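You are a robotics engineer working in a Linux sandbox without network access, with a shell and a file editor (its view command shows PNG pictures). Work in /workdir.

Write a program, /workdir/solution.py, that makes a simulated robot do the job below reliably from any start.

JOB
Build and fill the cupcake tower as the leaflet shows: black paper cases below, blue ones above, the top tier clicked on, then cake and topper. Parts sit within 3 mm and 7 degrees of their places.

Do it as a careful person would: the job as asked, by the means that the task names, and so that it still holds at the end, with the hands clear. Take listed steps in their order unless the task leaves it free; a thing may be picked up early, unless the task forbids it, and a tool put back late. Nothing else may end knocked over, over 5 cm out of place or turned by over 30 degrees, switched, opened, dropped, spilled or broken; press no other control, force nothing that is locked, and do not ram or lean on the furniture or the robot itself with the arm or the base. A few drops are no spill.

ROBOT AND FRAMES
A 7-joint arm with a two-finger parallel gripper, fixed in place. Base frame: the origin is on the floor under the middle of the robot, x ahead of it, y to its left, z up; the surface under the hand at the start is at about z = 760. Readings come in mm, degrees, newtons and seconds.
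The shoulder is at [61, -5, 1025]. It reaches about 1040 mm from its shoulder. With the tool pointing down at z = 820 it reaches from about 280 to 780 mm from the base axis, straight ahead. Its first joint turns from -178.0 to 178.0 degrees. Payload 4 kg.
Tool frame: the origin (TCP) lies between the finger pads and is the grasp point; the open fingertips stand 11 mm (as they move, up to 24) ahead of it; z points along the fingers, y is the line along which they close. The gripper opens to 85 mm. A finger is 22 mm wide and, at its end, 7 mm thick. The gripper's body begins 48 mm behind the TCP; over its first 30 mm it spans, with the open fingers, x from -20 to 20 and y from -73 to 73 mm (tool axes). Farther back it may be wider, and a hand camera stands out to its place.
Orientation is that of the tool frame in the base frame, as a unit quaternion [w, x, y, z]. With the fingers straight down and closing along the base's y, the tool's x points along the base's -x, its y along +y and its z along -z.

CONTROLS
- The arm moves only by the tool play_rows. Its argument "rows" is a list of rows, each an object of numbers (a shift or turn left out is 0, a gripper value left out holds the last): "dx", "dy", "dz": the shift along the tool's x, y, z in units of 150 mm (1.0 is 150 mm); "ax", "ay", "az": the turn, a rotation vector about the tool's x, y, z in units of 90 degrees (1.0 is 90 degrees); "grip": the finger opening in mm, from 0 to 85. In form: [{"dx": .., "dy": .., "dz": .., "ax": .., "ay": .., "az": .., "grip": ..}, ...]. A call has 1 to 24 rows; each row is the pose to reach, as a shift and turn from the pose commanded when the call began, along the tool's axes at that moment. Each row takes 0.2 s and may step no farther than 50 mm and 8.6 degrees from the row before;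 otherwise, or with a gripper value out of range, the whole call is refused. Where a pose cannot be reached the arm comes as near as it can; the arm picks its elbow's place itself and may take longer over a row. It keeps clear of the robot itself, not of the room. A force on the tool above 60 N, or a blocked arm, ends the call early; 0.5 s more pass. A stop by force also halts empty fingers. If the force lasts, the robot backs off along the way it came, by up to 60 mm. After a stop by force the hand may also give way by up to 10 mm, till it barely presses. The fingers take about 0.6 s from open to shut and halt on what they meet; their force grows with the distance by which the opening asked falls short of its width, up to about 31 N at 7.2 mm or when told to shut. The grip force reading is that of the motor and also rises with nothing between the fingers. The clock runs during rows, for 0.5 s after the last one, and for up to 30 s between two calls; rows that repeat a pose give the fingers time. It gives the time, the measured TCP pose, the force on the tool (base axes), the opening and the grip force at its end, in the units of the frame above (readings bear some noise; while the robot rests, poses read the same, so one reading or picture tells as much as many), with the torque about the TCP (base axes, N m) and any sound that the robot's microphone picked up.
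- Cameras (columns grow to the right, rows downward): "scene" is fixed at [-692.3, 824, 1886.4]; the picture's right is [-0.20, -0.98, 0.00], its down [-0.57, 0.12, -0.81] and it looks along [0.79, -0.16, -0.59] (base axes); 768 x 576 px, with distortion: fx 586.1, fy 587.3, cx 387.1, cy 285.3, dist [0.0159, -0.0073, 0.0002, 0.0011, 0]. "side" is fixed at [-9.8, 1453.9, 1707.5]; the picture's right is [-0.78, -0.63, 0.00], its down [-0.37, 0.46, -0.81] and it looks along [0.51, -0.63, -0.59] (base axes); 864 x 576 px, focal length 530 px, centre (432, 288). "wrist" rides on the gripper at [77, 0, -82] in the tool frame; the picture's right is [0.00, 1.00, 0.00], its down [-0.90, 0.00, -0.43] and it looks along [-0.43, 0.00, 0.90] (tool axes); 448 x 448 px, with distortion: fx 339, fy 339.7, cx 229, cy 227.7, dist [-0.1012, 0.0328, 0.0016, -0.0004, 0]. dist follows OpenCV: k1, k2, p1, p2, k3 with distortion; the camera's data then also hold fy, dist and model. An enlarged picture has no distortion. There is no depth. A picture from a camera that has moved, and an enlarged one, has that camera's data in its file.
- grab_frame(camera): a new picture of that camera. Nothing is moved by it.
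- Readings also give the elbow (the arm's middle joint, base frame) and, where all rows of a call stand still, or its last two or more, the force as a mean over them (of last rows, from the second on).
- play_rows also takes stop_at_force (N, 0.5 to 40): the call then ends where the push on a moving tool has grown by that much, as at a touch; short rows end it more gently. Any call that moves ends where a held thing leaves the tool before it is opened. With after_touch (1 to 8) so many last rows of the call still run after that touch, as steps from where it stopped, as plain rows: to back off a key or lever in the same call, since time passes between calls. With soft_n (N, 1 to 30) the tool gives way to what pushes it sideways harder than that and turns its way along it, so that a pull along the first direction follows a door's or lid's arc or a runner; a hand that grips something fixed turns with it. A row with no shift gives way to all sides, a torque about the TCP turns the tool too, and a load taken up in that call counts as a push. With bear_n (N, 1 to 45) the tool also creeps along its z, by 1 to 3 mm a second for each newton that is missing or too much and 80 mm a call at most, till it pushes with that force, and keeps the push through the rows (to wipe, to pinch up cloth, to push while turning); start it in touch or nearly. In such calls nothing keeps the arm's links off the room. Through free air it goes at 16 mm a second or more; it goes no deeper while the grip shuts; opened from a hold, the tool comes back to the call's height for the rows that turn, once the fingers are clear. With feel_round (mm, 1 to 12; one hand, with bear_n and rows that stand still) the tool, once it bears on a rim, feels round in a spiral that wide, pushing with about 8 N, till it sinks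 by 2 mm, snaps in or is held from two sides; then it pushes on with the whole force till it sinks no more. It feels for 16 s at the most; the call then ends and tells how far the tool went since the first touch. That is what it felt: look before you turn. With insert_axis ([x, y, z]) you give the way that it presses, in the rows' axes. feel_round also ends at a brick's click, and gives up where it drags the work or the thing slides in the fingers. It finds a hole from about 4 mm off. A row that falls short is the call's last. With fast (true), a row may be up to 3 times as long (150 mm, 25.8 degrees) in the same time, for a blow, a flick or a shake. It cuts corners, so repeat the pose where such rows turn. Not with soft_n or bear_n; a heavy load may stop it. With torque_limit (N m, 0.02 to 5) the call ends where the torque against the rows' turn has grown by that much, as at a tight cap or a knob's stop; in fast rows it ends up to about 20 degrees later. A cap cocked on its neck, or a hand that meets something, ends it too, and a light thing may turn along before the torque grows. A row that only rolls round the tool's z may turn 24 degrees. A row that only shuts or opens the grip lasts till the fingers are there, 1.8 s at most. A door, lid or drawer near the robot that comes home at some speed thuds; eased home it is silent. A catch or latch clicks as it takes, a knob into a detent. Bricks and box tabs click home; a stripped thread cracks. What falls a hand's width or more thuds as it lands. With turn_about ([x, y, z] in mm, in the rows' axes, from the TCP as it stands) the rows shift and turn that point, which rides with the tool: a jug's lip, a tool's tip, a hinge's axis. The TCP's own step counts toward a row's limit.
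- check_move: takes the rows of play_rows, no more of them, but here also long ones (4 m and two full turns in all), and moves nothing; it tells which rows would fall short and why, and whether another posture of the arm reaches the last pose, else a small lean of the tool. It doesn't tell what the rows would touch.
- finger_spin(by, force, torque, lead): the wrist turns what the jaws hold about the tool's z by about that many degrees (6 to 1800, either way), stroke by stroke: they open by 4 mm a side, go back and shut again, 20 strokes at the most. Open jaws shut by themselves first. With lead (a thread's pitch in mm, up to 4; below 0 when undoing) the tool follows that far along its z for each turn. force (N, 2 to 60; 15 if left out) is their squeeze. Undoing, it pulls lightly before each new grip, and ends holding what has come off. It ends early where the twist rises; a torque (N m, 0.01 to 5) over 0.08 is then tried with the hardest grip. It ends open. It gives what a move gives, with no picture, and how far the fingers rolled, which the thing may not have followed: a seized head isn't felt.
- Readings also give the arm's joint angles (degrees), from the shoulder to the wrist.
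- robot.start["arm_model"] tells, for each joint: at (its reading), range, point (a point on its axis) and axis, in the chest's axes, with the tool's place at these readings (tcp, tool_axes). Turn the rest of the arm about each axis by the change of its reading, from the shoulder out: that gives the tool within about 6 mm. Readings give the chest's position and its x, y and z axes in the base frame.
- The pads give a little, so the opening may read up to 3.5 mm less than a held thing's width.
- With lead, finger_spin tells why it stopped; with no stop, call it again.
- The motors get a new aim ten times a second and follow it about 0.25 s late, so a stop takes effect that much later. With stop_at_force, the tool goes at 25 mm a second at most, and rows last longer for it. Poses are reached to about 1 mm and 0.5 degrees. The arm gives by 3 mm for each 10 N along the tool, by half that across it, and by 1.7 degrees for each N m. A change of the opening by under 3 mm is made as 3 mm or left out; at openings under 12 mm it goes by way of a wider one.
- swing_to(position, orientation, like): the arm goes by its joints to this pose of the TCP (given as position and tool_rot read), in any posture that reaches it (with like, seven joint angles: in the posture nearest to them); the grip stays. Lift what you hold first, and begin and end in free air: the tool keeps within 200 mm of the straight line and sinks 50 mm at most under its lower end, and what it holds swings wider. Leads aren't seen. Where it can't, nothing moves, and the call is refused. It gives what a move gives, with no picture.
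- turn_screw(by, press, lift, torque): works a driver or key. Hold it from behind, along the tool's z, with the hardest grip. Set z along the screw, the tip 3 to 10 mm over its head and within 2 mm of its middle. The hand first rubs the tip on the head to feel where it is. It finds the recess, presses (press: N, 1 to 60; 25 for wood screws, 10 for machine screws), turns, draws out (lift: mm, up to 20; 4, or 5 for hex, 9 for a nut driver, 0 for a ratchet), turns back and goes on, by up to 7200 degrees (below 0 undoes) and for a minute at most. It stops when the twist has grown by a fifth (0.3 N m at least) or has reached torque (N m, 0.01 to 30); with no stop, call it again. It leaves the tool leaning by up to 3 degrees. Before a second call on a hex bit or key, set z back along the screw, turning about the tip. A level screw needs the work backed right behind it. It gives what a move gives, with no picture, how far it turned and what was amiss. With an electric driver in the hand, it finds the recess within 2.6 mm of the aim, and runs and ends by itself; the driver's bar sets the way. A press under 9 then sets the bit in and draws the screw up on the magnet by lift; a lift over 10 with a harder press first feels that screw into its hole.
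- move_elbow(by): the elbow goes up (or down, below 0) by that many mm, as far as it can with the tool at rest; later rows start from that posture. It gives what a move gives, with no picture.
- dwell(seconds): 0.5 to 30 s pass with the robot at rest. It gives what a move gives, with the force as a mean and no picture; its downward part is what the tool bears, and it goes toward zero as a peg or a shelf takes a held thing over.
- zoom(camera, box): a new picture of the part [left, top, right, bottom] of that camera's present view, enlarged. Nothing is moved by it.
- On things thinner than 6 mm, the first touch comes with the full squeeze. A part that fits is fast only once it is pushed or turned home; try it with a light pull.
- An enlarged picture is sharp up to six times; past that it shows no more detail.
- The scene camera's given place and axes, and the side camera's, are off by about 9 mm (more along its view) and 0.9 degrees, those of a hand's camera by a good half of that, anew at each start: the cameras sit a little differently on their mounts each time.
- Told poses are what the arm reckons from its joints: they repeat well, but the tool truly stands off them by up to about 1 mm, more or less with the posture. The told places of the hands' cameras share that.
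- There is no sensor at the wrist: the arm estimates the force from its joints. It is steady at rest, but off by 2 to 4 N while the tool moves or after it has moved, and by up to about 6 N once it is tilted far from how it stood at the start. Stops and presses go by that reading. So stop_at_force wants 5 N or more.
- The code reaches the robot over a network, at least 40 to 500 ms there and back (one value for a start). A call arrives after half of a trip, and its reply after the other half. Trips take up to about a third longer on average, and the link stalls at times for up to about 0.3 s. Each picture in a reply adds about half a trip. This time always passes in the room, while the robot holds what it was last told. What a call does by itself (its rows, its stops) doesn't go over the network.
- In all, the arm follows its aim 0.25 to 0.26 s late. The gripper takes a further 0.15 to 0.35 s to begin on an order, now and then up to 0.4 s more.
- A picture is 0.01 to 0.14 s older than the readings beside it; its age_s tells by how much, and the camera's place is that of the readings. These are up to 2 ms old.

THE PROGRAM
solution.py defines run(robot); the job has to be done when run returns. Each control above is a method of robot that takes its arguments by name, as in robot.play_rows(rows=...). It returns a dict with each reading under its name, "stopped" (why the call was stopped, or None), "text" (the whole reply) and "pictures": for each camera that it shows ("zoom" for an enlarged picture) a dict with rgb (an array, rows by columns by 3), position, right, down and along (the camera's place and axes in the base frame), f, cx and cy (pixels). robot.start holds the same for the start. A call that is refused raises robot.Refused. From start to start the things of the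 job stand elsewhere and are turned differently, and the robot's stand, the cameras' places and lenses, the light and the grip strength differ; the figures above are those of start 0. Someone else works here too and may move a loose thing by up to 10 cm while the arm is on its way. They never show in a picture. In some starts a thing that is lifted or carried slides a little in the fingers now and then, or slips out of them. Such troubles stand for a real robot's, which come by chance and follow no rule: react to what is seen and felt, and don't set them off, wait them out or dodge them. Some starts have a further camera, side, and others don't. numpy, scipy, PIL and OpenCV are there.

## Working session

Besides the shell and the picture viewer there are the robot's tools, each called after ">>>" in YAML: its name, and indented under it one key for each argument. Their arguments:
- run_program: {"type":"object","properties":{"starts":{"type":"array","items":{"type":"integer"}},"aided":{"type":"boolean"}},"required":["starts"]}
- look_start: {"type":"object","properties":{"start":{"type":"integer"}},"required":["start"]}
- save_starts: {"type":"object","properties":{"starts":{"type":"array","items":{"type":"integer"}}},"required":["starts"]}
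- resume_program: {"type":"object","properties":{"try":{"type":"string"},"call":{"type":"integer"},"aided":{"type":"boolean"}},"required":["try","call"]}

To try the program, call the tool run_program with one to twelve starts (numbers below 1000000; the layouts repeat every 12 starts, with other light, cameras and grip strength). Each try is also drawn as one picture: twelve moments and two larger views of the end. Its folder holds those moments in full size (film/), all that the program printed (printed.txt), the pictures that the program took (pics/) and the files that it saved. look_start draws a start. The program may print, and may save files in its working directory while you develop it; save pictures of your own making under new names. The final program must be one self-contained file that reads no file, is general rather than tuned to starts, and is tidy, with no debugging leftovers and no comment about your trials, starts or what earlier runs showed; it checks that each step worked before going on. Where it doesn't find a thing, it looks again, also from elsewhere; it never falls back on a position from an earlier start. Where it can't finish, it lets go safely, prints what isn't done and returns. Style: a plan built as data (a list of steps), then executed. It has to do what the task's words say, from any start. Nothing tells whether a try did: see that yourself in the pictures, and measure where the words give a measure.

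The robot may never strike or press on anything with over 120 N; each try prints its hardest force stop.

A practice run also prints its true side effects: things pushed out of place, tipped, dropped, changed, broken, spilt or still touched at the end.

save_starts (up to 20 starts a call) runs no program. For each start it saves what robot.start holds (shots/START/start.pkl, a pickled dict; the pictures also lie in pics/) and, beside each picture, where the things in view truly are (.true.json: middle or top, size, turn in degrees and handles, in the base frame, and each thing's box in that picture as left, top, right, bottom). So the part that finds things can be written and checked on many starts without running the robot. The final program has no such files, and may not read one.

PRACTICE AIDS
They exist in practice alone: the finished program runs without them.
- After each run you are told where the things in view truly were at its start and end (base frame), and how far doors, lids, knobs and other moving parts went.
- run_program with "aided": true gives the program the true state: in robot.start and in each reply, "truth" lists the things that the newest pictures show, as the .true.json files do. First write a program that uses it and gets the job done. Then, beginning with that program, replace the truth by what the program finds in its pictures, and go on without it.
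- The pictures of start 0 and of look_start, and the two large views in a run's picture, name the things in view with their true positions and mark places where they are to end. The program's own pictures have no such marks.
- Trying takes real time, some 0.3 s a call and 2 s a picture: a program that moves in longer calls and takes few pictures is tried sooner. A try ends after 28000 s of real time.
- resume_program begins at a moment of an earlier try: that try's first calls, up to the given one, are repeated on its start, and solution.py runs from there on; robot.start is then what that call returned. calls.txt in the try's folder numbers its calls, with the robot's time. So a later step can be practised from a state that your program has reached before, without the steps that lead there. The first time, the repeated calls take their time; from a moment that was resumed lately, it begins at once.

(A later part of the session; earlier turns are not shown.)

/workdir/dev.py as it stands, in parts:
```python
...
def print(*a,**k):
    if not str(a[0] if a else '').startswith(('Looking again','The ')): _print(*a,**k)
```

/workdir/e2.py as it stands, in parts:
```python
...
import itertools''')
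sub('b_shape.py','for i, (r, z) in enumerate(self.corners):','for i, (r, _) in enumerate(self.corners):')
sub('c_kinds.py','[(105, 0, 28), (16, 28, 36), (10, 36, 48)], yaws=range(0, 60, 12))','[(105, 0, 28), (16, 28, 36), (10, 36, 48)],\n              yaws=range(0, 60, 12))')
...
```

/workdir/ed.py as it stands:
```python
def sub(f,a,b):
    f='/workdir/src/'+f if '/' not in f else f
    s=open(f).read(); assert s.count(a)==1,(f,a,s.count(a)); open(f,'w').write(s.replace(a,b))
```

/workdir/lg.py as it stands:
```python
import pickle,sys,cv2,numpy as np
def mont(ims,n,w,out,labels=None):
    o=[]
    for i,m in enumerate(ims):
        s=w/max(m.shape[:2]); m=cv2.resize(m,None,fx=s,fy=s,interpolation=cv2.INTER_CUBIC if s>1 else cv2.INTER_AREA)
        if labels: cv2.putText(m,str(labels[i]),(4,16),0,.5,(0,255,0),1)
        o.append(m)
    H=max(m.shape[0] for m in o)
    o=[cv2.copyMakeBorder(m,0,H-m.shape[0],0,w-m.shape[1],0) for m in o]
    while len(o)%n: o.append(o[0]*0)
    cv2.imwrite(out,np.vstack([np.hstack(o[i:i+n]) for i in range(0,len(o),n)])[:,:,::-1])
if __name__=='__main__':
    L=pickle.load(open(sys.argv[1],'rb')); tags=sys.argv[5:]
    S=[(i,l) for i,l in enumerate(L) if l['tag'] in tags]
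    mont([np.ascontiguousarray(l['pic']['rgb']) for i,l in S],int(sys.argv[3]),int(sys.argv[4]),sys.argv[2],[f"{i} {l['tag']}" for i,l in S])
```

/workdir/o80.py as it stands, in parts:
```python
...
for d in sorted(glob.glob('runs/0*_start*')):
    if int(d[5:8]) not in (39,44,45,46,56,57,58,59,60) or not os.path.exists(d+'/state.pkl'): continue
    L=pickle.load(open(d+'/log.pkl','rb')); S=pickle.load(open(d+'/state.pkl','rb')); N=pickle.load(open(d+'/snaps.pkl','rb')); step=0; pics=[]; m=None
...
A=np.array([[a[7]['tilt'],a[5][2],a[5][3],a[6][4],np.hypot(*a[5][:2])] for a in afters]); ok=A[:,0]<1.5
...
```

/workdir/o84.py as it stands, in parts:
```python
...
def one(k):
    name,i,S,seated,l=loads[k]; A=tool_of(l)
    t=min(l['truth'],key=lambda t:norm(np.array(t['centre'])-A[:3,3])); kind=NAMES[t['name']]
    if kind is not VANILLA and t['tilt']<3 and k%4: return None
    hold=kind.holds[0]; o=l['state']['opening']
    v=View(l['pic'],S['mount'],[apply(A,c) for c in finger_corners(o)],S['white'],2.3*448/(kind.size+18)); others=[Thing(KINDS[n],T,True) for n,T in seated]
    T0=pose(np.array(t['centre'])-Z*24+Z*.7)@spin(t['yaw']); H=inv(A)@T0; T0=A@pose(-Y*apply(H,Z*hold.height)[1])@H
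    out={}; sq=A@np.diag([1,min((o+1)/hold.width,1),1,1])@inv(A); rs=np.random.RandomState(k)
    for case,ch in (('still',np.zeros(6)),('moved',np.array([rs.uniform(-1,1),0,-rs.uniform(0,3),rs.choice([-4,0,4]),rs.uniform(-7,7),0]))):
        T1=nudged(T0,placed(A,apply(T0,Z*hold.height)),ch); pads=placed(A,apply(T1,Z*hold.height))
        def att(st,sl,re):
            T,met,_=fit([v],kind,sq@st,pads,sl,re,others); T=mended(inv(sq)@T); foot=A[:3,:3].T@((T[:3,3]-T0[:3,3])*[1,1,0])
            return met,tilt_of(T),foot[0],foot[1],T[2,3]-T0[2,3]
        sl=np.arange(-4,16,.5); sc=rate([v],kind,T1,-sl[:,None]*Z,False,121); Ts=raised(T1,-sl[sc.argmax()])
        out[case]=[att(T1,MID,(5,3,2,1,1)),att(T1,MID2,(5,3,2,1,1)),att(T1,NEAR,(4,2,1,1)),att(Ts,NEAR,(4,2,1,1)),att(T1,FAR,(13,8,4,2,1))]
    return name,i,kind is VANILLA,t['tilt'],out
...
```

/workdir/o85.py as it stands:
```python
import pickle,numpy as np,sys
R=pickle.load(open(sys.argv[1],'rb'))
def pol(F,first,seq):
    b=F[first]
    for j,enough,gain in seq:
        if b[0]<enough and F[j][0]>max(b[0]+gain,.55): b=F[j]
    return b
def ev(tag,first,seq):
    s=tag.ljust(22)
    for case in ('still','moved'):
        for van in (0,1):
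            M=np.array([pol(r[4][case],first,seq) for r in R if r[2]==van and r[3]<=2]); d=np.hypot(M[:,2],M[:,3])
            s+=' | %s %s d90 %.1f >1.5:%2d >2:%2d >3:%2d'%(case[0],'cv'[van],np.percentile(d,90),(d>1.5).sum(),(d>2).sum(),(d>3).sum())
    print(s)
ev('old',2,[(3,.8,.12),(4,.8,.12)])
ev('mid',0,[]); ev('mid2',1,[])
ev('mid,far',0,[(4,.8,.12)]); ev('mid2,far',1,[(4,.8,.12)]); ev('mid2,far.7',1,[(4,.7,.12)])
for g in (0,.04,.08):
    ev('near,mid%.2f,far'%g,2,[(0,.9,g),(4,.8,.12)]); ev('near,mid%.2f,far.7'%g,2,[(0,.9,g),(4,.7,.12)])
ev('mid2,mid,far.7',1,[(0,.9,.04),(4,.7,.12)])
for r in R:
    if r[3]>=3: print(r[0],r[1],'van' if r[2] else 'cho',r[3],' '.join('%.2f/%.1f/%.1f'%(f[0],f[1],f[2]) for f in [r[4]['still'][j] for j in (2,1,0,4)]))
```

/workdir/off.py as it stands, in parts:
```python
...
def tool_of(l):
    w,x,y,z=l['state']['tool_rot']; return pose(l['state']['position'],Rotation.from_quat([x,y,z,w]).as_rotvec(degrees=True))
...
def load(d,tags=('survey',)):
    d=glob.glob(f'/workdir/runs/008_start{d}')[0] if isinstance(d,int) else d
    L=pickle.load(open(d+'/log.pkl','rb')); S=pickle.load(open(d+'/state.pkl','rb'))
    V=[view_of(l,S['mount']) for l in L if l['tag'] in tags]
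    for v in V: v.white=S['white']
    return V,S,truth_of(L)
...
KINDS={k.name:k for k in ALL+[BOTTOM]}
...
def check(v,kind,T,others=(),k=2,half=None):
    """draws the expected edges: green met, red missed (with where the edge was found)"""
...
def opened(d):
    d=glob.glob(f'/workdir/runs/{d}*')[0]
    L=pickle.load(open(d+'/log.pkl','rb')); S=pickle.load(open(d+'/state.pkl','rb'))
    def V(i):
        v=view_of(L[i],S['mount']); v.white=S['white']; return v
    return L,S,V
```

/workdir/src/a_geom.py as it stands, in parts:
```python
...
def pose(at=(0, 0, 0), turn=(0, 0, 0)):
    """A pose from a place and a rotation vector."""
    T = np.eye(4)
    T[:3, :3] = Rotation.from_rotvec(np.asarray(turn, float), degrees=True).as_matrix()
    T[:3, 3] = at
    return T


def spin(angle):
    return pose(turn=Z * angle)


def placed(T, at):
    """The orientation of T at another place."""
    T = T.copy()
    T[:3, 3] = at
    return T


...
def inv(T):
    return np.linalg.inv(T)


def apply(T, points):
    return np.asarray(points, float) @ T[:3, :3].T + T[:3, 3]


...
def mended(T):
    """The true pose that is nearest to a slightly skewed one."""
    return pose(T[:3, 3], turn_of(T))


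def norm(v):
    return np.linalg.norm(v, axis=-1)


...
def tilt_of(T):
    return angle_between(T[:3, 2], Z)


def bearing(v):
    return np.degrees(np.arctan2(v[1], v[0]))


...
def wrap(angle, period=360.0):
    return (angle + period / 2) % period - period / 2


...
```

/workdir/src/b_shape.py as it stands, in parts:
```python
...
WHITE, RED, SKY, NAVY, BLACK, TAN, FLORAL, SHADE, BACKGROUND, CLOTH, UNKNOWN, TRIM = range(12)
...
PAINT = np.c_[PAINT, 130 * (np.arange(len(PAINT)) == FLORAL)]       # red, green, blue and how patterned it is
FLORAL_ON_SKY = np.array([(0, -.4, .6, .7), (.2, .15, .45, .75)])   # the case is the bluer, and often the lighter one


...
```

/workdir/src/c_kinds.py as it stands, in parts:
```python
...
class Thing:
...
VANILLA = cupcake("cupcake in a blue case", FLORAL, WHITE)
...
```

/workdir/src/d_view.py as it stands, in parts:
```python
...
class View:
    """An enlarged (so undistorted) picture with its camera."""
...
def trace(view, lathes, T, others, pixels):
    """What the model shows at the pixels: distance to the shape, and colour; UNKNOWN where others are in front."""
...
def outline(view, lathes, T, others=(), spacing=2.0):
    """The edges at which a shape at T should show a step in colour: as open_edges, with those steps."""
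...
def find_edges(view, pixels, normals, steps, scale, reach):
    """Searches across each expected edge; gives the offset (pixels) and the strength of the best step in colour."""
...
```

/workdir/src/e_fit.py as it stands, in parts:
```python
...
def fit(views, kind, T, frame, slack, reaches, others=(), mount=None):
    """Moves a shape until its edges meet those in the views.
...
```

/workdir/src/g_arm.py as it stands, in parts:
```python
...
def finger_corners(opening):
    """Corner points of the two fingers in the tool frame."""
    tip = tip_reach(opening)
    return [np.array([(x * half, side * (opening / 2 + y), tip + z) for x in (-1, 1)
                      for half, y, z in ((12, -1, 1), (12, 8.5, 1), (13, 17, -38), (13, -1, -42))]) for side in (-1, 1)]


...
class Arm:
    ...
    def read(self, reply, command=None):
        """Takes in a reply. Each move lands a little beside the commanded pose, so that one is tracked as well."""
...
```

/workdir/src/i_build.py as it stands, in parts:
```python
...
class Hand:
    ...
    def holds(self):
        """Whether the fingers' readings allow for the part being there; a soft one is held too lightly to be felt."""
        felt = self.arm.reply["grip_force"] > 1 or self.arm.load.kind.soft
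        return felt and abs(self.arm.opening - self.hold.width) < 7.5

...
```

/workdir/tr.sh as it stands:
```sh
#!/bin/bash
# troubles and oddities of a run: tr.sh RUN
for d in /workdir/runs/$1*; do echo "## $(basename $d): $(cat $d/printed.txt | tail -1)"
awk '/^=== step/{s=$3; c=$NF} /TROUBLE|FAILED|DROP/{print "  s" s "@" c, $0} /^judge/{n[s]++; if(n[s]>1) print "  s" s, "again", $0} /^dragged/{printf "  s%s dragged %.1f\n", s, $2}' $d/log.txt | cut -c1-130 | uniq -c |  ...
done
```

```bash
cd /workdir; ./tr.sh 059 | grep -v dragged; python3 - <<'E'
import pickle,glob,numpy as np
for d in sorted(glob.glob('runs/059*')):
    L=pickle.load(open(d+'/log.pkl','rb')); T={t['name']:t for l in L[-3:] for t in l['truth']}
    t,c=T['life ring topper'],T['little iced cake']
    print(d[9:],'topper tilt',t['tilt'],np.subtract(t['centre'],c['centre']),[l for l in open(d+'/log.txt') if l.startswith(('judge','lean back'))][-2:])
E
grep -c sidestep runs/059*/log.txt | grep -v ':0'; grep -c check_move runs/059*/log.txt; grep -h check_move runs/059*/log.txt | grep -v "every row" | cut -c1-200
```

```text
## 059_start1003: DONE
## 059_start307: DONE
## 059_start312: DONE
## 059_start313: DONE
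s12 again judge [0.5 0.1 0.6] turn 0.6
## 059_start314: DONE
## 059_start315: DONE
## 059_start316: DONE
s5@137 TROUBLE the cupcake in a black case has slipped
## 059_start317: DONE
s3@100 TROUBLE the fingers met something on their way to the cupcake in a black case
## 059_start318: DONE
## 059_start320: DONE
## 059_start424: DONE
s5@154 TROUBLE the cupcake in a black case has slipped
## 059_start519: DONE
s13 again judge [-0.3  0.   1. ] turn 0.9
start1003 topper tilt 4 [-2. -1. 37.] ['judge [-0.1 -0.3  0.1] turn 0.2\n', 'judge [-1.3 -1.   0.3] turn 3.2\n']
start307 topper tilt 4 [-1. -2. 37.] ['judge [0.7 0.9 0.5] turn 0.2\n', 'judge [-1.1 -1.3  0.5] turn 2.7\n']
start312 topper tilt 3 [-1. -1. 37.] ['judge [ 0.1  0.6 -0.1] turn 0.6\n', 'judge [-0.8 -1.5  0.2] turn 2.6\n']
start313 topper tilt 2 [-1. -1. 37.] ['judge [ 0.7 -0.3 -0.3] turn 0.2\n', 'judge [-0.8 -1.4  0.1] turn 1.7\n']
start314 topper tilt 2 [-1. -1. 37.] ['judge [-0.5  0.7  0.1] turn 0.2\n', 'judge [-0.6 -1.2  0.4] turn 2.3\n']
start315 topper tilt 2 [-1. -1. 37.] ['judge [-0.4  0.3  0.4] turn 0.2\n', 'judge [ 0.  -0.9  0.9] turn 2.9\n']
start316 topper tilt 3 [-2. -1. 37.] ['judge [ 0.4  0.  -0.3] turn 0.1\n', 'judge [-1.2 -0.6  0.2] turn 2.3\n']
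start317 topper tilt 3 [-1. -1. 37.] ['judge [-0.3  0.2  0.2] turn 0.6\n', 'judge [-0.4 -2.2 -0.5] turn 1.2\n']
start318 topper tilt 3 [-1. -1. 37.] ['judge [-0.   0.6  0.9] turn 2.0\n', 'judge [-1.  -0.4 -0. ] turn 2.6\n']
start320 topper tilt 2 [-1.  0. 37.] ['judge [ 1.1  0.3 -0. ] turn 1.9\n', 'judge [-1.1 -1.6  0.3] turn 1.6\n']
start424 topper tilt 3 [ 0.  2. 37.] ['judge [0.2 0.3 0.3] turn 0.1\n', 'judge [-0.7  0.7 -0. ] turn 3.4\n']
start519 topper tilt 4 [-1.  2. 37.] ['judge [-0.9  0.6  1. ] turn 0.3\n', 'judge [-1.3  0.4  0.4] turn 3.6\n']
runs/059_start519/log.txt:1
runs/059_start1003/log.txt:0
runs/059_start307/log.txt:0
runs/059_start312/log.txt:9
runs/059_start313/log.txt:9
runs/059_start314/log.txt:20
runs/059_start315/log.txt:31
runs/059_start316/log.txt:16
runs/059_start317/log.txt:22
runs/059_start318/log.txt:22
runs/059_start320/log.txt:13
runs/059_start424/log.txt:17
runs/059_start519/log.txt:33
  #2 check_move would fall short: row 1 (row 1: the arm would meet the robot's body; short by 17.0 mm and 1.0 degrees; another posture of the arm reaches the last pose)
```

```bash
cd /workdir && for s in "313 12" "519 13"; do set -- $s; echo "== $s"; awk -v s=$2 '/^=== step/{c=$3} c==s' runs/059_start$1/log.txt | grep -E "^(load|judge|short|measure  a|slide)| pic " | cut -c1-125 | head -24; done; awk '/^=== step/{c=$3} c==3' runs/059_start317/log.txt | cut -c1-170 | head -24
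```

```text
== 313 12
  #299 pic 74 hover [128, 143, 302, 317]
measure  a blue case [221.3 752.2 768.1] y-73.3 t0.3 d [-0.1 -0.9  0.1] [ 0.2 -0.3  1.6] met 1.00 rate 0.82
  #308 pic 75 load [57, 146, 359, 448]
load  a blue case [-10.9  -0.4  34. ] y164.7 t159.7 d [-0.7 -0.3 -1.2] [-0.3 -2.1  0.6] met 0.88 rate 0.00
load  a blue case [-10.9  -0.1  33.8] y165.0 t159.5 d [-0.7 -0.1 -1.4] [-0.8 -2.4  0.8] met 0.88 rate 0.00
  #309 pic 76 base [0, 0, 448, 448]
short -0.508126952921998
  #314 pic 77 after [128, 145, 300, 317]
  #318 pic 78 after [164, 172, 278, 286]
measure  a blue case [436.2 448.6 865.3] y-45.5 t8.0 d [-2.1  3.9  2.9] [ 6.   5.3 -0.1] met 0.81 rate 0.89
judge [-0.2  1.8  2.7] turn 8.0
  #320 pic 79 after [163, 173, 277, 287]
  #324 pic 80 after [164, 173, 278, 287]
measure  a blue case [435.5 449.1 865.3] y-45.1 t9.3 d [-0.7  0.6  0.1] [0.7 1.1 0.5] met 0.91 rate 0.91
  #327 pic 81 hover [131, 143, 303, 315]
measure  a blue case [435.2 447.6 865.5] y-45.3 t8.4 d [-0.3 -1.5  0.1] [-1.7  0.4  0. ] met 1.00 rate 0.88
  #333 pic 82 load [56, 144, 360, 448]
load  a blue case [-1.8  0.4 35.7] y-45.8 t177.3 d [-1.7  0.3 -0.3] [ 0.5 -2.8  0.1] met 0.89 rate 0.00
load  a blue case [-1.8  0.3 35.6] y-45.9 t177.2 d [-1.7  0.2 -0.4] [ 0.8 -2.8  0.1] met 0.92 rate 0.00
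  #334 pic 83 base [0, 0, 448, 448]
short -1.346955410483588
  #339 pic 84 after [131, 143, 305, 317]
  #342 pic 85 after [164, 173, 278, 287]
measure  a blue case [438.3 444.3 862.9] y-44.8 t0.1 d [0.5 0.1 0.6] [-0.   0.1  0.6] met 0.97 rate 0.88
== 519 13
  #383 pic 86 hover [140, 145, 314, 319]
measure  a blue case [ 69.5 726.6 768.7] y-153.3 t0.5 d [ 0.6 -0.3  0.3] [-0.4  0.4 -1.7] met 1.00 rate 0.82
  #394 pic 87 load [77, 142, 383, 448]
load  a blue case [-4.6 -0.1 36.9] y-149.3 t170.9 d [ 0.7 -0.1  0.7] [-0.6  0.9  0.3] met 0.74 rate 0.00
load  a blue case [-7.7  0.4 34.9] y-148.0 t165.3 d [-2.4  0.4 -1.2] [-1.4 -4.7  0.9] met 0.84 rate 0.00
  #395 pic 88 base [0, 0, 448, 448]
short -1.2078270273664202
  #400 pic 89 after [143, 145, 317, 319]
  #404 pic 90 after [172, 173, 288, 289]
measure  a blue case [414.2 479.5 865.3] y-44.8 t7.8 d [-4.1  2.1  3.1] [ 5.6  5.5 -1. ] met 0.97 rate 0.86
judge [-2.2  0.1  3. ] turn 7.9
  #406 pic 91 after [172, 174, 288, 290]
  #408 pic 92 after [167, 170, 283, 286]
measure  a blue case [414.1 479.4 866.3] y-44.0 t8.5 d [-0.1 -0.1  1. ] [0.5 0.4 0.8] met 0.86 rate 0.87
  #411 pic 93 hover [144, 142, 316, 314]
measure  a blue case [414.1 480.3 865.9] y-43.5 t9.0 d [-0.   0.9 -0.4] [0.7 0.  0.4] met 0.89 rate 0.88
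  #418 pic 94 load [76, 140, 384, 448]
load  a blue case [-0.4  0.7 35.5] y43.9 t179.6 d [-0.6  0.6  0.2] [ 0.  -0.6  0.3] met 0.90 rate 0.00
  #419 pic 95 base [0, 0, 448, 448]
short -0.30335454056898925
  #424 pic 96 after [144, 143, 318, 317]
  #427 pic 97 after [172, 175, 288, 291]
measure  a blue case [418.3 477.7 863.1] y-44.6 t0.2 d [-0.2  0.1  1. ] [ 0.1 -0.1 -0.9] met 0.85 rate 0.88
judge [-0.3  0.   1. ] turn 0.9
=== step 3 cupcake in a black case call 100
merits [43.9 43.  39.7 44.  43.8]
  #101 play 4 g=65.0  232.7 [339.9, 398.4, 954.8] j [36, 30, -46, 97, 46, 63, 83] F [2.2, -0.9, -1.2] o 65.1 0.1  ['mean force: [2.31, -0.84, -1.09]']
  #102 move 0  {'by': 200} 234.5 [339.7, 398.1, 955.1] j [45, 26, -30, 98, 38, 58, 90] F [1.8, -0.4, -1.8] o 65.1 0.1  ['out of reach, approached as far as the arm can: r
  #103 play 7   236.8 [197.3, 550.8, 880.0] j [59, 48, -34, 73, 26, 67, 86] F [-0.6, -1.1, -1.1] o 65.1 0.0  
  #104 pic 29 hover [147, 145, 317, 315]
measure a black case [198.9 550.7 769.1] y-177.3 t0.7 d [ 0.8 -0.4  0.3] [-0.6 -0.4  3.1] met 0.93 rate 0.83
  #105 play 2   238.8 [197.5, 551.1, 859.7] j [59, 49, -33, 74, 28, 65, 87] F [2.1, 1.0, -0.3] o 65.1 0.1  
  #106 play 5  {'stop_at_force': 7} 241.2 [198.3, 551.4, 832.4] j [60, 51, -32, 75, 29, 62, 86] F [0.4, 0.2, -0.5] o 65.1 0.0 stopped in row 4: the force on the tool chan
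  #107 play 3  {'stop_at_force': 7} 242.8 [198.7, 552.3, 829.0] j [60, 52, -32, 76, 29, 61, 86] F [1.7, 0.0, 1.2] o 65.1 0.5 stopped in row 2: the force on the tool chang
  #108 play 3  {'stop_at_force': 7} 244.3 [198.1, 551.6, 827.3] j [60, 52, -32, 76, 29, 61, 86] F [0.3, -0.8, 2.5] o 65.6 0.7 stopped in row 2: the force on the tool chan
  #109 play 2  {'stop_at_force': 7} 245.9 [198.4, 552.0, 825.3] j [59, 52, -32, 76, 29, 60, 86] F [1.4, -1.3, 3.4] o 65.9 0.6 stopped in row 2: the force on the tool chan
  #110 play 5   247.8 [198.2, 551.2, 878.4] j [60, 49, -34, 71, 27, 69, 88] F [1.0, -0.1, -0.9] o 65.1 0.0  
TROUBLE the fingers met something on their way to the cupcake in a black case
  #111 play 22   253.2 [324.9, 442.0, 957.5] j [52, 31, -7, 82, 0, 65, -6] F [0.8, 1.6, -0.6] o 65.1 0.0  
  #112 play 20   258.1 [440.0, 342.6, 1027.4] j [49, 28, 21, 76, -19, 78, -92] F [-0.7, -0.6, -0.6] o 65.1 0.2  
  #113 play 4 g=85.0  260.3 [439.8, 342.7, 1027.6] j [49, 28, 21, 76, -19, 78, -92] F [-0.6, -1.0, -0.5] o 85.3 0.1  ['mean force: [-0.52, -0.91, -0.39]']
  #114 pic 30 recover [0, 0, 448, 448]
  #115 play 22   266.2 [342.1, 412.6, 1027.9] j [51, 24, -7, 80, 4, 72, 4] F [2.8, 0.2, -0.3] o 85.3 0.0  
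  #116 play 19   270.9 [258.3, 472.7, 1027.7] j [55, 30, -30, 74, 24, 79, 89] F [1.5, -1.4, -0.3] o 85.3 0.0  
  #117 pic 31 recover [0, 0, 448, 448]
measure bottom tier [386.2 459.4 759.9] y-50.5 t0.2 d [-0.6 -0.4 -0.3] [0.1 0.  0. ] met 0.78 rate 0.86
  #118 play 22   277.5 [361.1, 425.1, 992.4] j [51, 25, -3, 86, -1, 60, -6] F [1.4, 1.0, -0.6] o 85.3 0.0  
  #119 play 22   282.8 [463.9, 378.8, 955.0] j [48, 31, 21, 86, -33, 60, -94] F [0.6, -0.1, -0.4] o 85.3 0.1  
```

```bash
cd /workdir && cat > o88.py <<'E'
from off import *
loads={(a[0],a[1]):a for a in pickle.load(open('loads.pkl','rb'))}
R=[r for r in pickle.load(open(sys.argv[1],'rb')) if r[3]<=1]; M=[]
for r in R:
    l=loads[r[:2]][4]; A=tool_of(l); t=min(l['truth'],key=lambda t:norm(np.array(t['centre'])-A[:3,3]))
    cam=bearing(A[:3,0]); pitch=(180-tilt_of(A))*np.sign(A[2,0]); F=r[4]['still']
    M.append((r[2],wrap(cam-t['yaw']),pitch,F[2][2],F[0][2],F[4][2],F[2][0],F[2][4],F[2][3]))
M=np.array(M)
for van in (0,1):
    print('van',van,'camera bearing in the cupcake frame: n, near x mean sd, mid x mean sd, met, z, y')
    for a in range(-180,180,30):
        m=M[(M[:,0]==van)&(wrap(M[:,1]-a)>-15)&(wrap(M[:,1]-a)<=15)]
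        if len(m): print('%5d %3d  %5.1f %4.1f | %5.1f %4.1f | %.2f z %.1f y %.1f pitch %.0f'%(a,len(m),m[:,3].mean(),m[:,3].std(),m[:,4].mean(),m[:,4].std(),m[:,6].mean(),m[:,7].mean(),m[:,8].mean(),m[:,2].mean()))
E
python3 o88.py o84y.pkl
```

```text
van 0 camera bearing in the cupcake frame: n, near x mean sd, mid x mean sd, met, z, y
 -180  14    0.1  0.4 |   0.1  0.5 | 0.87 z -0.3 y -0.2 pitch 5
 -150   2    0.2  0.3 |   0.2  0.3 | 0.86 z -0.4 y -0.2 pitch 5
 -120   7    0.5  0.9 |   0.5  1.0 | 0.90 z 0.0 y -0.2 pitch -0
  -60   2    0.3  0.1 |   0.3  0.1 | 0.88 z 0.5 y -0.1 pitch -0
  -30   2    0.4  0.0 |   0.5  0.0 | 0.95 z 1.1 y 0.0 pitch 0
    0   5    0.5  0.4 |   0.6  0.4 | 0.92 z 0.0 y 0.4 pitch -0
   30   5    0.1  0.4 |   0.1  0.4 | 0.95 z -0.3 y 0.2 pitch 2
   60  10    0.0  0.6 |   0.1  0.6 | 0.97 z -0.3 y 0.2 pitch 1
   90   3    0.1  0.1 |   0.1  0.2 | 0.92 z 0.5 y 0.0 pitch 3
  120  19    0.2  0.5 |   0.2  0.6 | 0.92 z -0.0 y 0.2 pitch 6
  150   9   -0.4  0.7 |  -0.5  0.8 | 0.87 z 0.6 y -0.2 pitch 5
van 1 camera bearing in the cupcake frame: n, near x mean sd, mid x mean sd, met, z, y
 -180  15   -0.1  0.4 |  -0.2  0.4 | 0.95 z 0.2 y -0.1 pitch 22
 -150  16   -0.1  0.7 |  -0.2  0.9 | 0.86 z -0.2 y 0.1 pitch 7
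 -120  19   -0.0  0.4 |  -0.0  0.5 | 0.85 z -0.4 y -0.4 pitch -1
  -60   2   -0.1  0.3 |  -0.1  0.3 | 0.86 z 0.5 y -0.1 pitch 0
  -30  14    0.5  0.6 |   0.7  0.6 | 0.85 z 0.2 y 0.1 pitch -2
    0  11    0.2  0.4 |   0.3  0.5 | 0.88 z 0.2 y 0.1 pitch -7
   30  13    0.1  0.4 |   0.0  0.4 | 0.89 z -0.3 y 0.1 pitch -0
   60  11    0.1  0.4 |   0.0  0.4 | 0.88 z -0.7 y 0.1 pitch 0
   90   7    0.1  0.7 |  -0.0  0.7 | 0.83 z -0.1 y 0.2 pitch -0
  120  29   -0.0  0.6 |  -0.3  0.9 | 0.77 z -0.1 y 0.1 pitch 6
  150  33    0.2  0.6 |   0.1  0.7 | 0.79 z 0.1 y -0.1 pitch 5
```

```bash
cd /workdir && cat > o89.py <<'E'
from off import *
ims=[]
for run,step,i in (('059_start313',12,75),('059_start519',13,87)):
    L,S,V=opened(run); N=pickle.load(open(f'runs/{run}/snaps.pkl','rb'))[step]
    seated=[Thing(KINDS[n],T,True) for n,T,s in N['things'] if s]
    for j in (i-1,i,i+2):
        l=L[j]; A=tool_of(l); t=min(l['truth'],key=lambda t:norm(np.array(t['centre'])-apply(A,Z*(0 if j==i else 75)))); print(j,l['tag'],A[:3,3].round(1),t['centre'],t['yaw'],t['tilt'],t['foot_top_z'],l['state']['opening'])
    l=L[i]; v=V(i); v.blur=2.3*448/(VANILLA.size+18); A=tool_of(l); t=min(l['truth'],key=lambda t:norm(np.array(t['centre'])-A[:3,3])); k=VANILLA
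    T=pose(np.array(t['centre'])-Z*23.3)@spin(t['yaw']); sq=A@np.diag([1,min((l['state']['opening']+1)/45,1),1,1])@inv(A); pads=placed(A,apply(T,Z*30))
    print('truth in hand',(inv(A)@T)[:3,3].round(1))
    ims.append(check(v,k,sq@T,seated,2,36))
    for slack,reach in (([.8,.4,2.5,.1,.1,1.5],(4,2,1,1)),([1,.5,2.5,3,4,2],(5,3,2,1,1))):
        T2,met,_=fit([v],k,sq@T,pads,slack,reach,seated); print('met %.2f tilt %.1f'%(met,tilt_of(mended(inv(sq)@T2))),(inv(A)@mended(inv(sq)@T2))[:3,3].round(1))
        ims.append(check(v,k,T2,seated,2,36))
mont(ims,3,520,'v/a.png')
E
python3 o89.py
```

```text
74 hover [221.6 728.3 874.1] [222.0, 753.0, 793.0] -73.0 0 [769.0, 817.0] 65.2
75 load [439.8 443.5 928.6] [439.0, 445.0, 917.0] -45.0 0 [893.0, 941.0] 41.2
77 after [453.  421.2 967.8] [438.0, 447.0, 889.0] -45.0 9 [862.0, 916.0] 57.2
truth in hand [-9.2  0.1 33.7]
met 0.78 tilt 0.0 [-9.4 -0.4 34.4]
met 0.87 tilt 2.5 [-10.6  -0.3  33.3]
86 hover [ 62.6 714.8 875.9] [70.0, 727.0, 793.0] -153.0 0 [769.0, 817.0] 65.2
87 load [419.6 476.9 927.8] [418.0, 477.0, 916.0] -44.0 1 [892.0, 940.0] 41.2
89 after [438.  474.8 969.3] [416.0, 478.0, 889.0] -44.0 9 [862.0, 916.0] 57.1
truth in hand [-4.5 -0.1 34.8]
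met 0.68 tilt 0.1 [-4.6 -0.4 36.2]
met 0.82 tilt 5.1 [-7.4  0.5 34.4]
```

View /workdir/v/a.png

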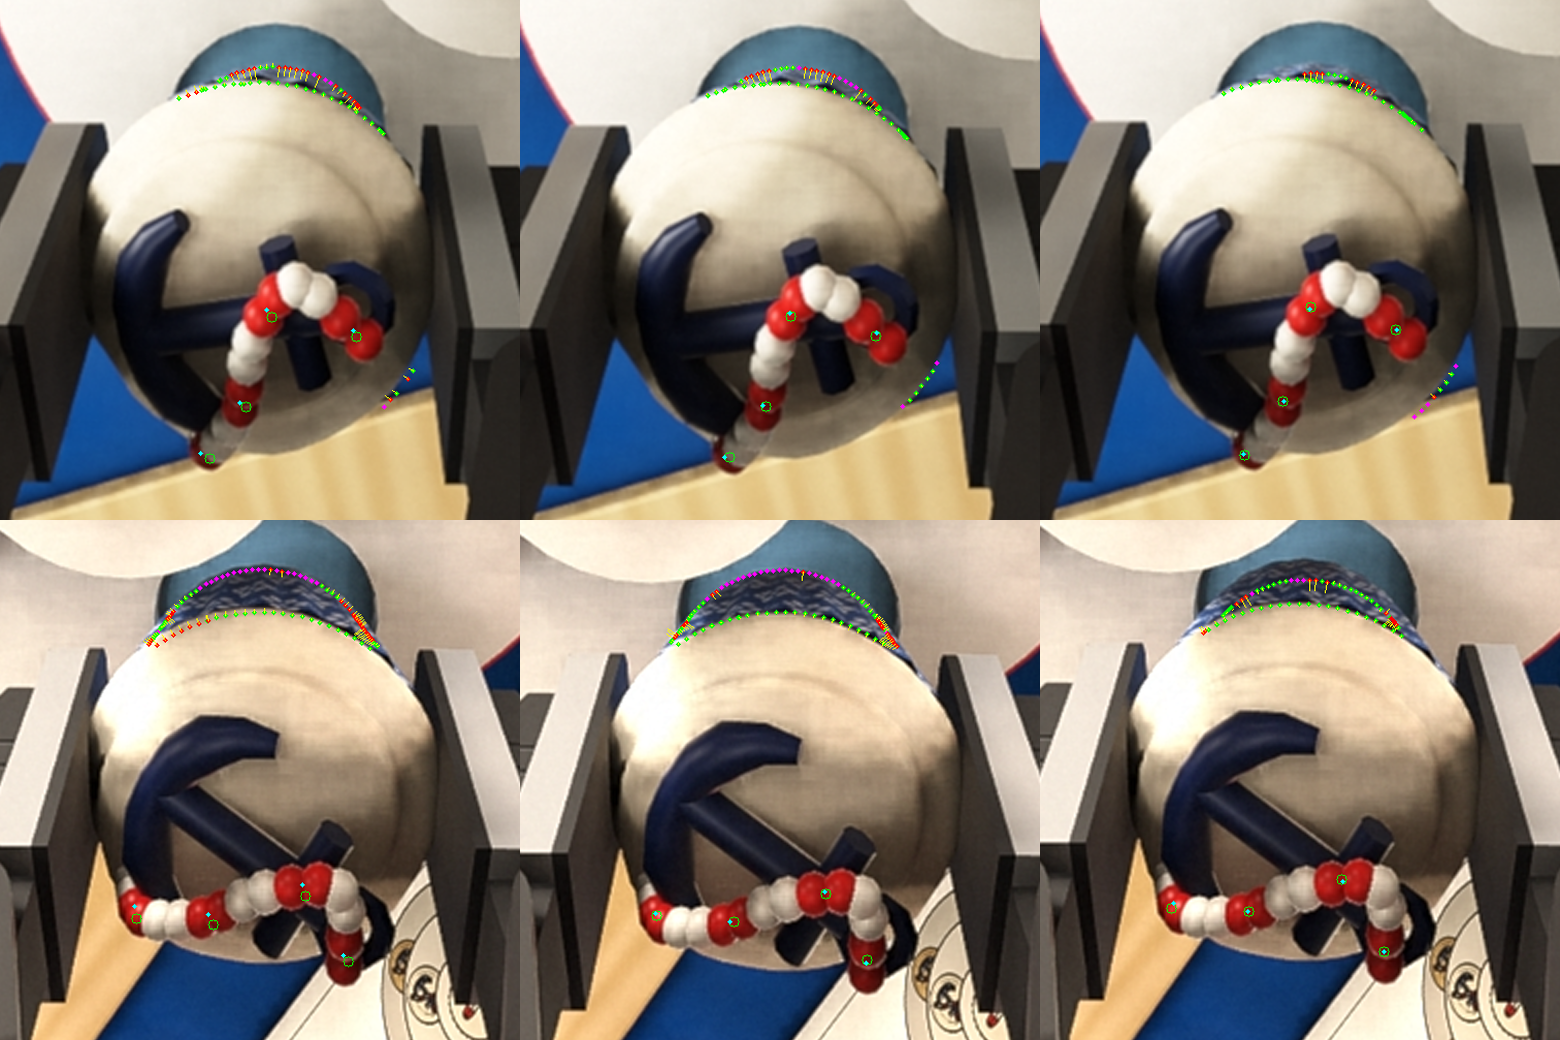

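```bash
cd /workdir && export OMP_NUM_THREADS=1 && sed -i 's/(39,44,45,46,56,57,58,59,60)/(39,44,45,46,56,59,60,61,62)/' o80.py && python3 o80.py | head -1 && cat > o90.py <<'E'
# how well the foot edge over the well is found, for several colour steps
from off import *
from multiprocessing import Pool
loads=[a for a in pickle.load(open('loads.pkl','rb')) if len(a[3])>9]
VAR={'now':[(0,-.4,.6,.7),(.2,.15,.45,.75)],'g':[(1,-2,1,.01)]*2,'g.3':[(1,-2,1,.3)]*2,'g.6':[(1,-2,1,.6)]*2,'b':[(.7,-2,1.2,.3)]*2,'r':[(1.2,-2,.8,.3)]*2,'g1.5':[(1.5,-3,1.5,.3)]*2}
def one(a):
    name,i,S,seated,l=a; A=tool_of(l); t=min(l['truth'],key=lambda t:norm(np.array(t['centre'])-A[:3,3])); kind=VANILLA; hold=kind.holds[0]; o=l['state']['opening']
    if t['tilt']>1: return None
    v=View(l['pic'],S['mount'],[apply(A,c) for c in finger_corners(o)],S['white'],2.3*448/(kind.size+18)); others=[Thing(KINDS[n],T,True) for n,T in seated]
    T0=pose(np.array(t['centre'])-Z*24+Z*.7)@spin(t['yaw']); H=inv(A)@T0; T0=A@pose(-Y*apply(H,Z*hold.height)[1])@H
    sq=A@np.diag([1,min((o+1)/hold.width,1),1,1])@inv(A)
    T,met,_=fit([v],kind,sq@T0,placed(A,apply(T0,Z*hold.height)),[.6,.6,2.5,.05,.05,1.5],(4,2,1,1),others)
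    pts,px,n,st,sc=outline(v,kind.lathes,T,others,1.2); f=np.isclose(abs(st[:,0,3]),.7)&np.isclose(abs(st[:,0,1]),.4)
    if not f.any(): return None
    sg=np.sign(st[f,0,3]); wide=trace(v,kind.lathes,T,others,px[f]+(sg*4*sc[f])[:,None]*n[f])[1]==FLORAL; out={}
    for k,s in VAR.items():
        off,q=find_edges(v,px[f],n[f],sg[:,None,None]*np.array(s),sc[f],4); out[k]=np.c_[off*sg/sc[f],q,wide]
    return out
with Pool(2) as p: R=[r for r in p.map(one,loads,8) if r]
for k in VAR:
  for w in (1,0):
    M=[r[k][r[k][:,2]==w] for r in R]; M=[m for m in M if len(m)>4]; A=np.vstack(M); s=A[:,1]>16
    med=np.array([np.median(m[m[:,1]>16,0]) for m in M if (m[:,1]>16).sum()>2])
    print(k.ljust(5),'wide' if w else 'thin',len(M),'seen %.2f good %.2f bad %.2f'%(s.mean(),(s&(abs(A[:,0])<.8)).mean(),(s&(abs(A[:,0])>1.5)).mean()),'median offset pct',np.percentile(med,[0,2,10,50,90,98,100]).round(1))
E
time python3 o90.py
```

```text
626 626
now   wide 189 seen 0.96 good 0.81 bad 0.12 median offset pct [-0.7 -0.5 -0.2 -0.   0.6  2.2  3.9]
now   thin 54 seen 1.00 good 0.51 bad 0.36 median offset pct [-2.5 -0.5 -0.1  0.5  1.8  2.5  2.8]
g     wide 189 seen 0.46 good 0.45 bad 0.00 median offset pct [-0.9 -0.6 -0.3 -0.   0.2  0.2  0.4]
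g     thin 54 seen 0.27 good 0.25 bad 0.00 median offset pct [-0.6 -0.6 -0.5 -0.2  0.2  0.2  0.2]
g.3   wide 189 seen 0.90 good 0.87 bad 0.02 median offset pct [-0.9 -0.7 -0.3 -0.1  0.2  0.3  0.5]
g.3   thin 54 seen 0.91 good 0.60 bad 0.23 median offset pct [-2.6 -2.5 -0.6 -0.1  0.5  1.7  1.9]
g.6   wide 189 seen 0.97 good 0.90 bad 0.05 median offset pct [-0.8 -0.6 -0.3 -0.1  0.2  0.3  0.6]
g.6   thin 54 seen 0.99 good 0.49 bad 0.36 median offset pct [-2.3 -1.9 -0.5  0.4  1.5  2.2  2.6]
b     wide 189 seen 0.83 good 0.76 bad 0.04 median offset pct [-3.1 -0.7 -0.4 -0.1  0.2  0.3  3.5]
b     thin 54 seen 0.86 good 0.47 bad 0.34 median offset pct [-3.  -2.9 -2.6 -0.4  0.2  1.4  1.6]
r     wide 189 seen 0.91 good 0.88 bad 0.03 median offset pct [-0.9 -0.7 -0.3 -0.1  0.2  0.3  0.5]
r     thin 54 seen 0.92 good 0.57 bad 0.24 median offset pct [-2.6 -2.4 -0.4  0.1  1.7  2.2  2.7]
g1.5  wide 189 seen 0.96 good 0.93 bad 0.02 median offset pct [-0.9 -0.6 -0.3 -0.1  0.2  0.3  0.5]
g1.5  thin 54 seen 0.94 good 0.67 bad 0.21 median offset pct [-2.6 -2.2 -0.6 -0.2  0.1  0.5  1.6]
real	0m45.195s
user	1m24.791s
sys	0m2.153s
```

```bash
cd /workdir && export OMP_NUM_THREADS=1 && sed -i "s/^VAR=.*/VAR={'g1.5':[(1.5,-3,1.5,.3)]*2,'g2,.15':[(2,-4,2,.15)]*2,'g2,.3':[(2,-4,2,.3)]*2,'g2.5,0':[(2.5,-5,2.5,.01)]*2,'g2,0':[(2,-4,2,.01)]*2,'g2r':[(2.3,-4,1.7,.15)]*2}/" o90.py && python3 o90.py
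```

```text
g1.5  wide 189 seen 0.96 good 0.93 bad 0.02 median offset pct [-0.9 -0.6 -0.3 -0.1  0.2  0.3  0.5]
g1.5  thin 54 seen 0.94 good 0.67 bad 0.21 median offset pct [-2.6 -2.2 -0.6 -0.2  0.1  0.5  1.6]
g2,.15 wide 189 seen 0.98 good 0.96 bad 0.01 median offset pct [-0.9 -0.6 -0.3 -0.   0.2  0.4  0.6]
g2,.15 thin 54 seen 0.88 good 0.77 bad 0.03 median offset pct [-2.1 -0.8 -0.6 -0.2  0.1  1.   1.3]
g2,.3 wide 189 seen 0.98 good 0.96 bad 0.01 median offset pct [-0.9 -0.7 -0.3 -0.1  0.2  0.4  0.6]
g2,.3 thin 54 seen 0.94 good 0.71 bad 0.17 median offset pct [-2.  -1.7 -0.7 -0.2  0.1  0.4  1.6]
g2.5,0 wide 189 seen 0.99 good 0.96 bad 0.01 median offset pct [-0.9 -0.6 -0.3 -0.   0.2  0.4  3.1]
g2.5,0 thin 54 seen 0.96 good 0.85 bad 0.01 median offset pct [-0.8 -0.7 -0.6 -0.3  0.   1.2  1.4]
g2,0  wide 189 seen 0.96 good 0.93 bad 0.01 median offset pct [-0.9 -0.6 -0.3 -0.   0.2  0.4  0.6]
g2,0  thin 54 seen 0.92 good 0.81 bad 0.00 median offset pct [-0.8 -0.7 -0.6 -0.3  0.1  1.1  1.2]
g2r   wide 189 seen 0.95 good 0.94 bad 0.01 median offset pct [-0.9 -0.6 -0.3 -0.   0.2  0.4  0.6]
g2r   thin 54 seen 0.77 good 0.68 bad 0.03 median offset pct [-0.9 -0.7 -0.5 -0.1  0.1  1.4  1.5]
```

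```bash
cd /workdir && export OMP_NUM_THREADS=1 && python3 - <<'E'
from ed import sub
sub('b_shape.py','''FLORAL_ON_SKY = np.array([(0, -.4, .6, .7), (.2, .15, .45, .75)])   # the case is the bluer, and often the lighter one
''','''FLORAL_ON_SKY = np.array([2.3, -4.6, 2.3, .05])                     # in any light, a well is greener than a blue case
''')
s=open('o84.py').read()
s=s.replace("if kind is not VANILLA and t['tilt']<3 and k%4: return None","if kind is not VANILLA: return None")
open('o84.py','w').write(s)
s=open('o85.py').read().replace("for van in (0,1)","for van in (1,)")
open('o85.py','w').write(s)
E
time python3 o84.py o84z.pkl; python3 o85.py o84z.pkl
```

```text
old                    | s v d90 1.0 >1.5: 5 >2: 2 >3: 2 | m v d90 1.8 >1.5:34 >2:16 >3: 7
mid                    | s v d90 1.1 >1.5: 4 >2: 1 >3: 0 | m v d90 1.4 >1.5:20 >2:13 >3: 5
mid2                   | s v d90 1.0 >1.5: 2 >2: 0 >3: 0 | m v d90 2.6 >1.5:53 >2:40 >3:15
mid,far                | s v d90 1.1 >1.5: 6 >2: 2 >3: 2 | m v d90 1.3 >1.5:17 >2: 8 >3: 5
mid2,far               | s v d90 1.0 >1.5: 4 >2: 2 >3: 2 | m v d90 1.6 >1.5:25 >2:13 >3: 7
mid2,far.7             | s v d90 1.0 >1.5: 3 >2: 2 >3: 2 | m v d90 1.6 >1.5:25 >2:16 >3: 7
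near,mid0.00,far       | s v d90 1.1 >1.5: 5 >2: 2 >3: 2 | m v d90 1.3 >1.5:18 >2: 9 >3: 4
near,mid0.00,far.7     | s v d90 1.1 >1.5: 4 >2: 2 >3: 2 | m v d90 1.4 >1.5:18 >2:11 >3: 5
near,mid0.04,far       | s v d90 1.0 >1.5: 5 >2: 2 >3: 2 | m v d90 1.4 >1.5:21 >2: 9 >3: 4
near,mid0.04,far.7     | s v d90 1.0 >1.5: 4 >2: 2 >3: 2 | m v d90 1.4 >1.5:21 >2:11 >3: 5
near,mid0.08,far       | s v d90 1.0 >1.5: 5 >2: 2 >3: 2 | m v d90 1.6 >1.5:26 >2:11 >3: 4
near,mid0.08,far.7     | s v d90 1.0 >1.5: 4 >2: 2 >3: 2 | m v d90 1.6 >1.5:27 >2:13 >3: 5
mid2,mid,far.7         | s v d90 1.1 >1.5: 3 >2: 2 >3: 2 | m v d90 1.4 >1.5:19 >2:11 >3: 6
039_start1003 98 van 5 0.84/3.3/-2.2 0.81/2.8/-1.0 0.93/4.4/1.3 0.94/4.5/1.3
039_start1011 117 van 3 0.76/0.9/-0.1 0.94/2.5/0.1 0.84/3.2/0.2 0.95/3.6/0.4
039_start1219 90 van 4 0.73/1.6/-0.8 0.89/2.8/-0.5 0.94/3.9/0.1 0.94/4.0/0.2
044_start73 129 van 6 0.41/0.7/-0.8 0.38/2.9/0.6 0.48/5.6/2.3 0.55/6.3/1.8
045_start83 326 van 3 0.63/0.6/0.0 0.78/2.1/-0.1 0.80/2.5/-0.1 0.79/2.7/-0.4
045_start87 197 van 4 0.71/1.2/-0.4 0.93/3.4/-0.6 0.95/3.6/-0.6 0.95/3.6/-0.7
046_start301 65 van 3 0.76/1.7/-0.3 0.82/2.5/-0.7 0.86/2.7/-1.1 0.88/2.9/-1.5
046_start307 82 van 5 0.63/0.9/-0.9 0.94/3.8/-0.2 0.94/4.0/-0.2 0.94/4.1/-0.3
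056_start300 68 van 4 0.75/1.5/-0.2 0.73/1.5/-0.1 0.72/2.1/0.0 0.81/4.7/1.3
056_start424 88 van 5 0.79/4.4/2.1 0.82/4.6/2.0 0.83/4.8/2.0 0.86/5.4/1.2
059_start312 81 van 3 0.58/1.7/0.5 0.70/2.2/0.2 1.00/3.4/-0.0 0.98/3.8/-0.1
059_start424 109 van 4 0.81/1.5/-0.1 0.93/2.8/-0.2 0.94/3.0/-0.2 0.91/3.1/-0.1
real	5m45.917s
user	11m10.327s
sys	0m3.724s
```

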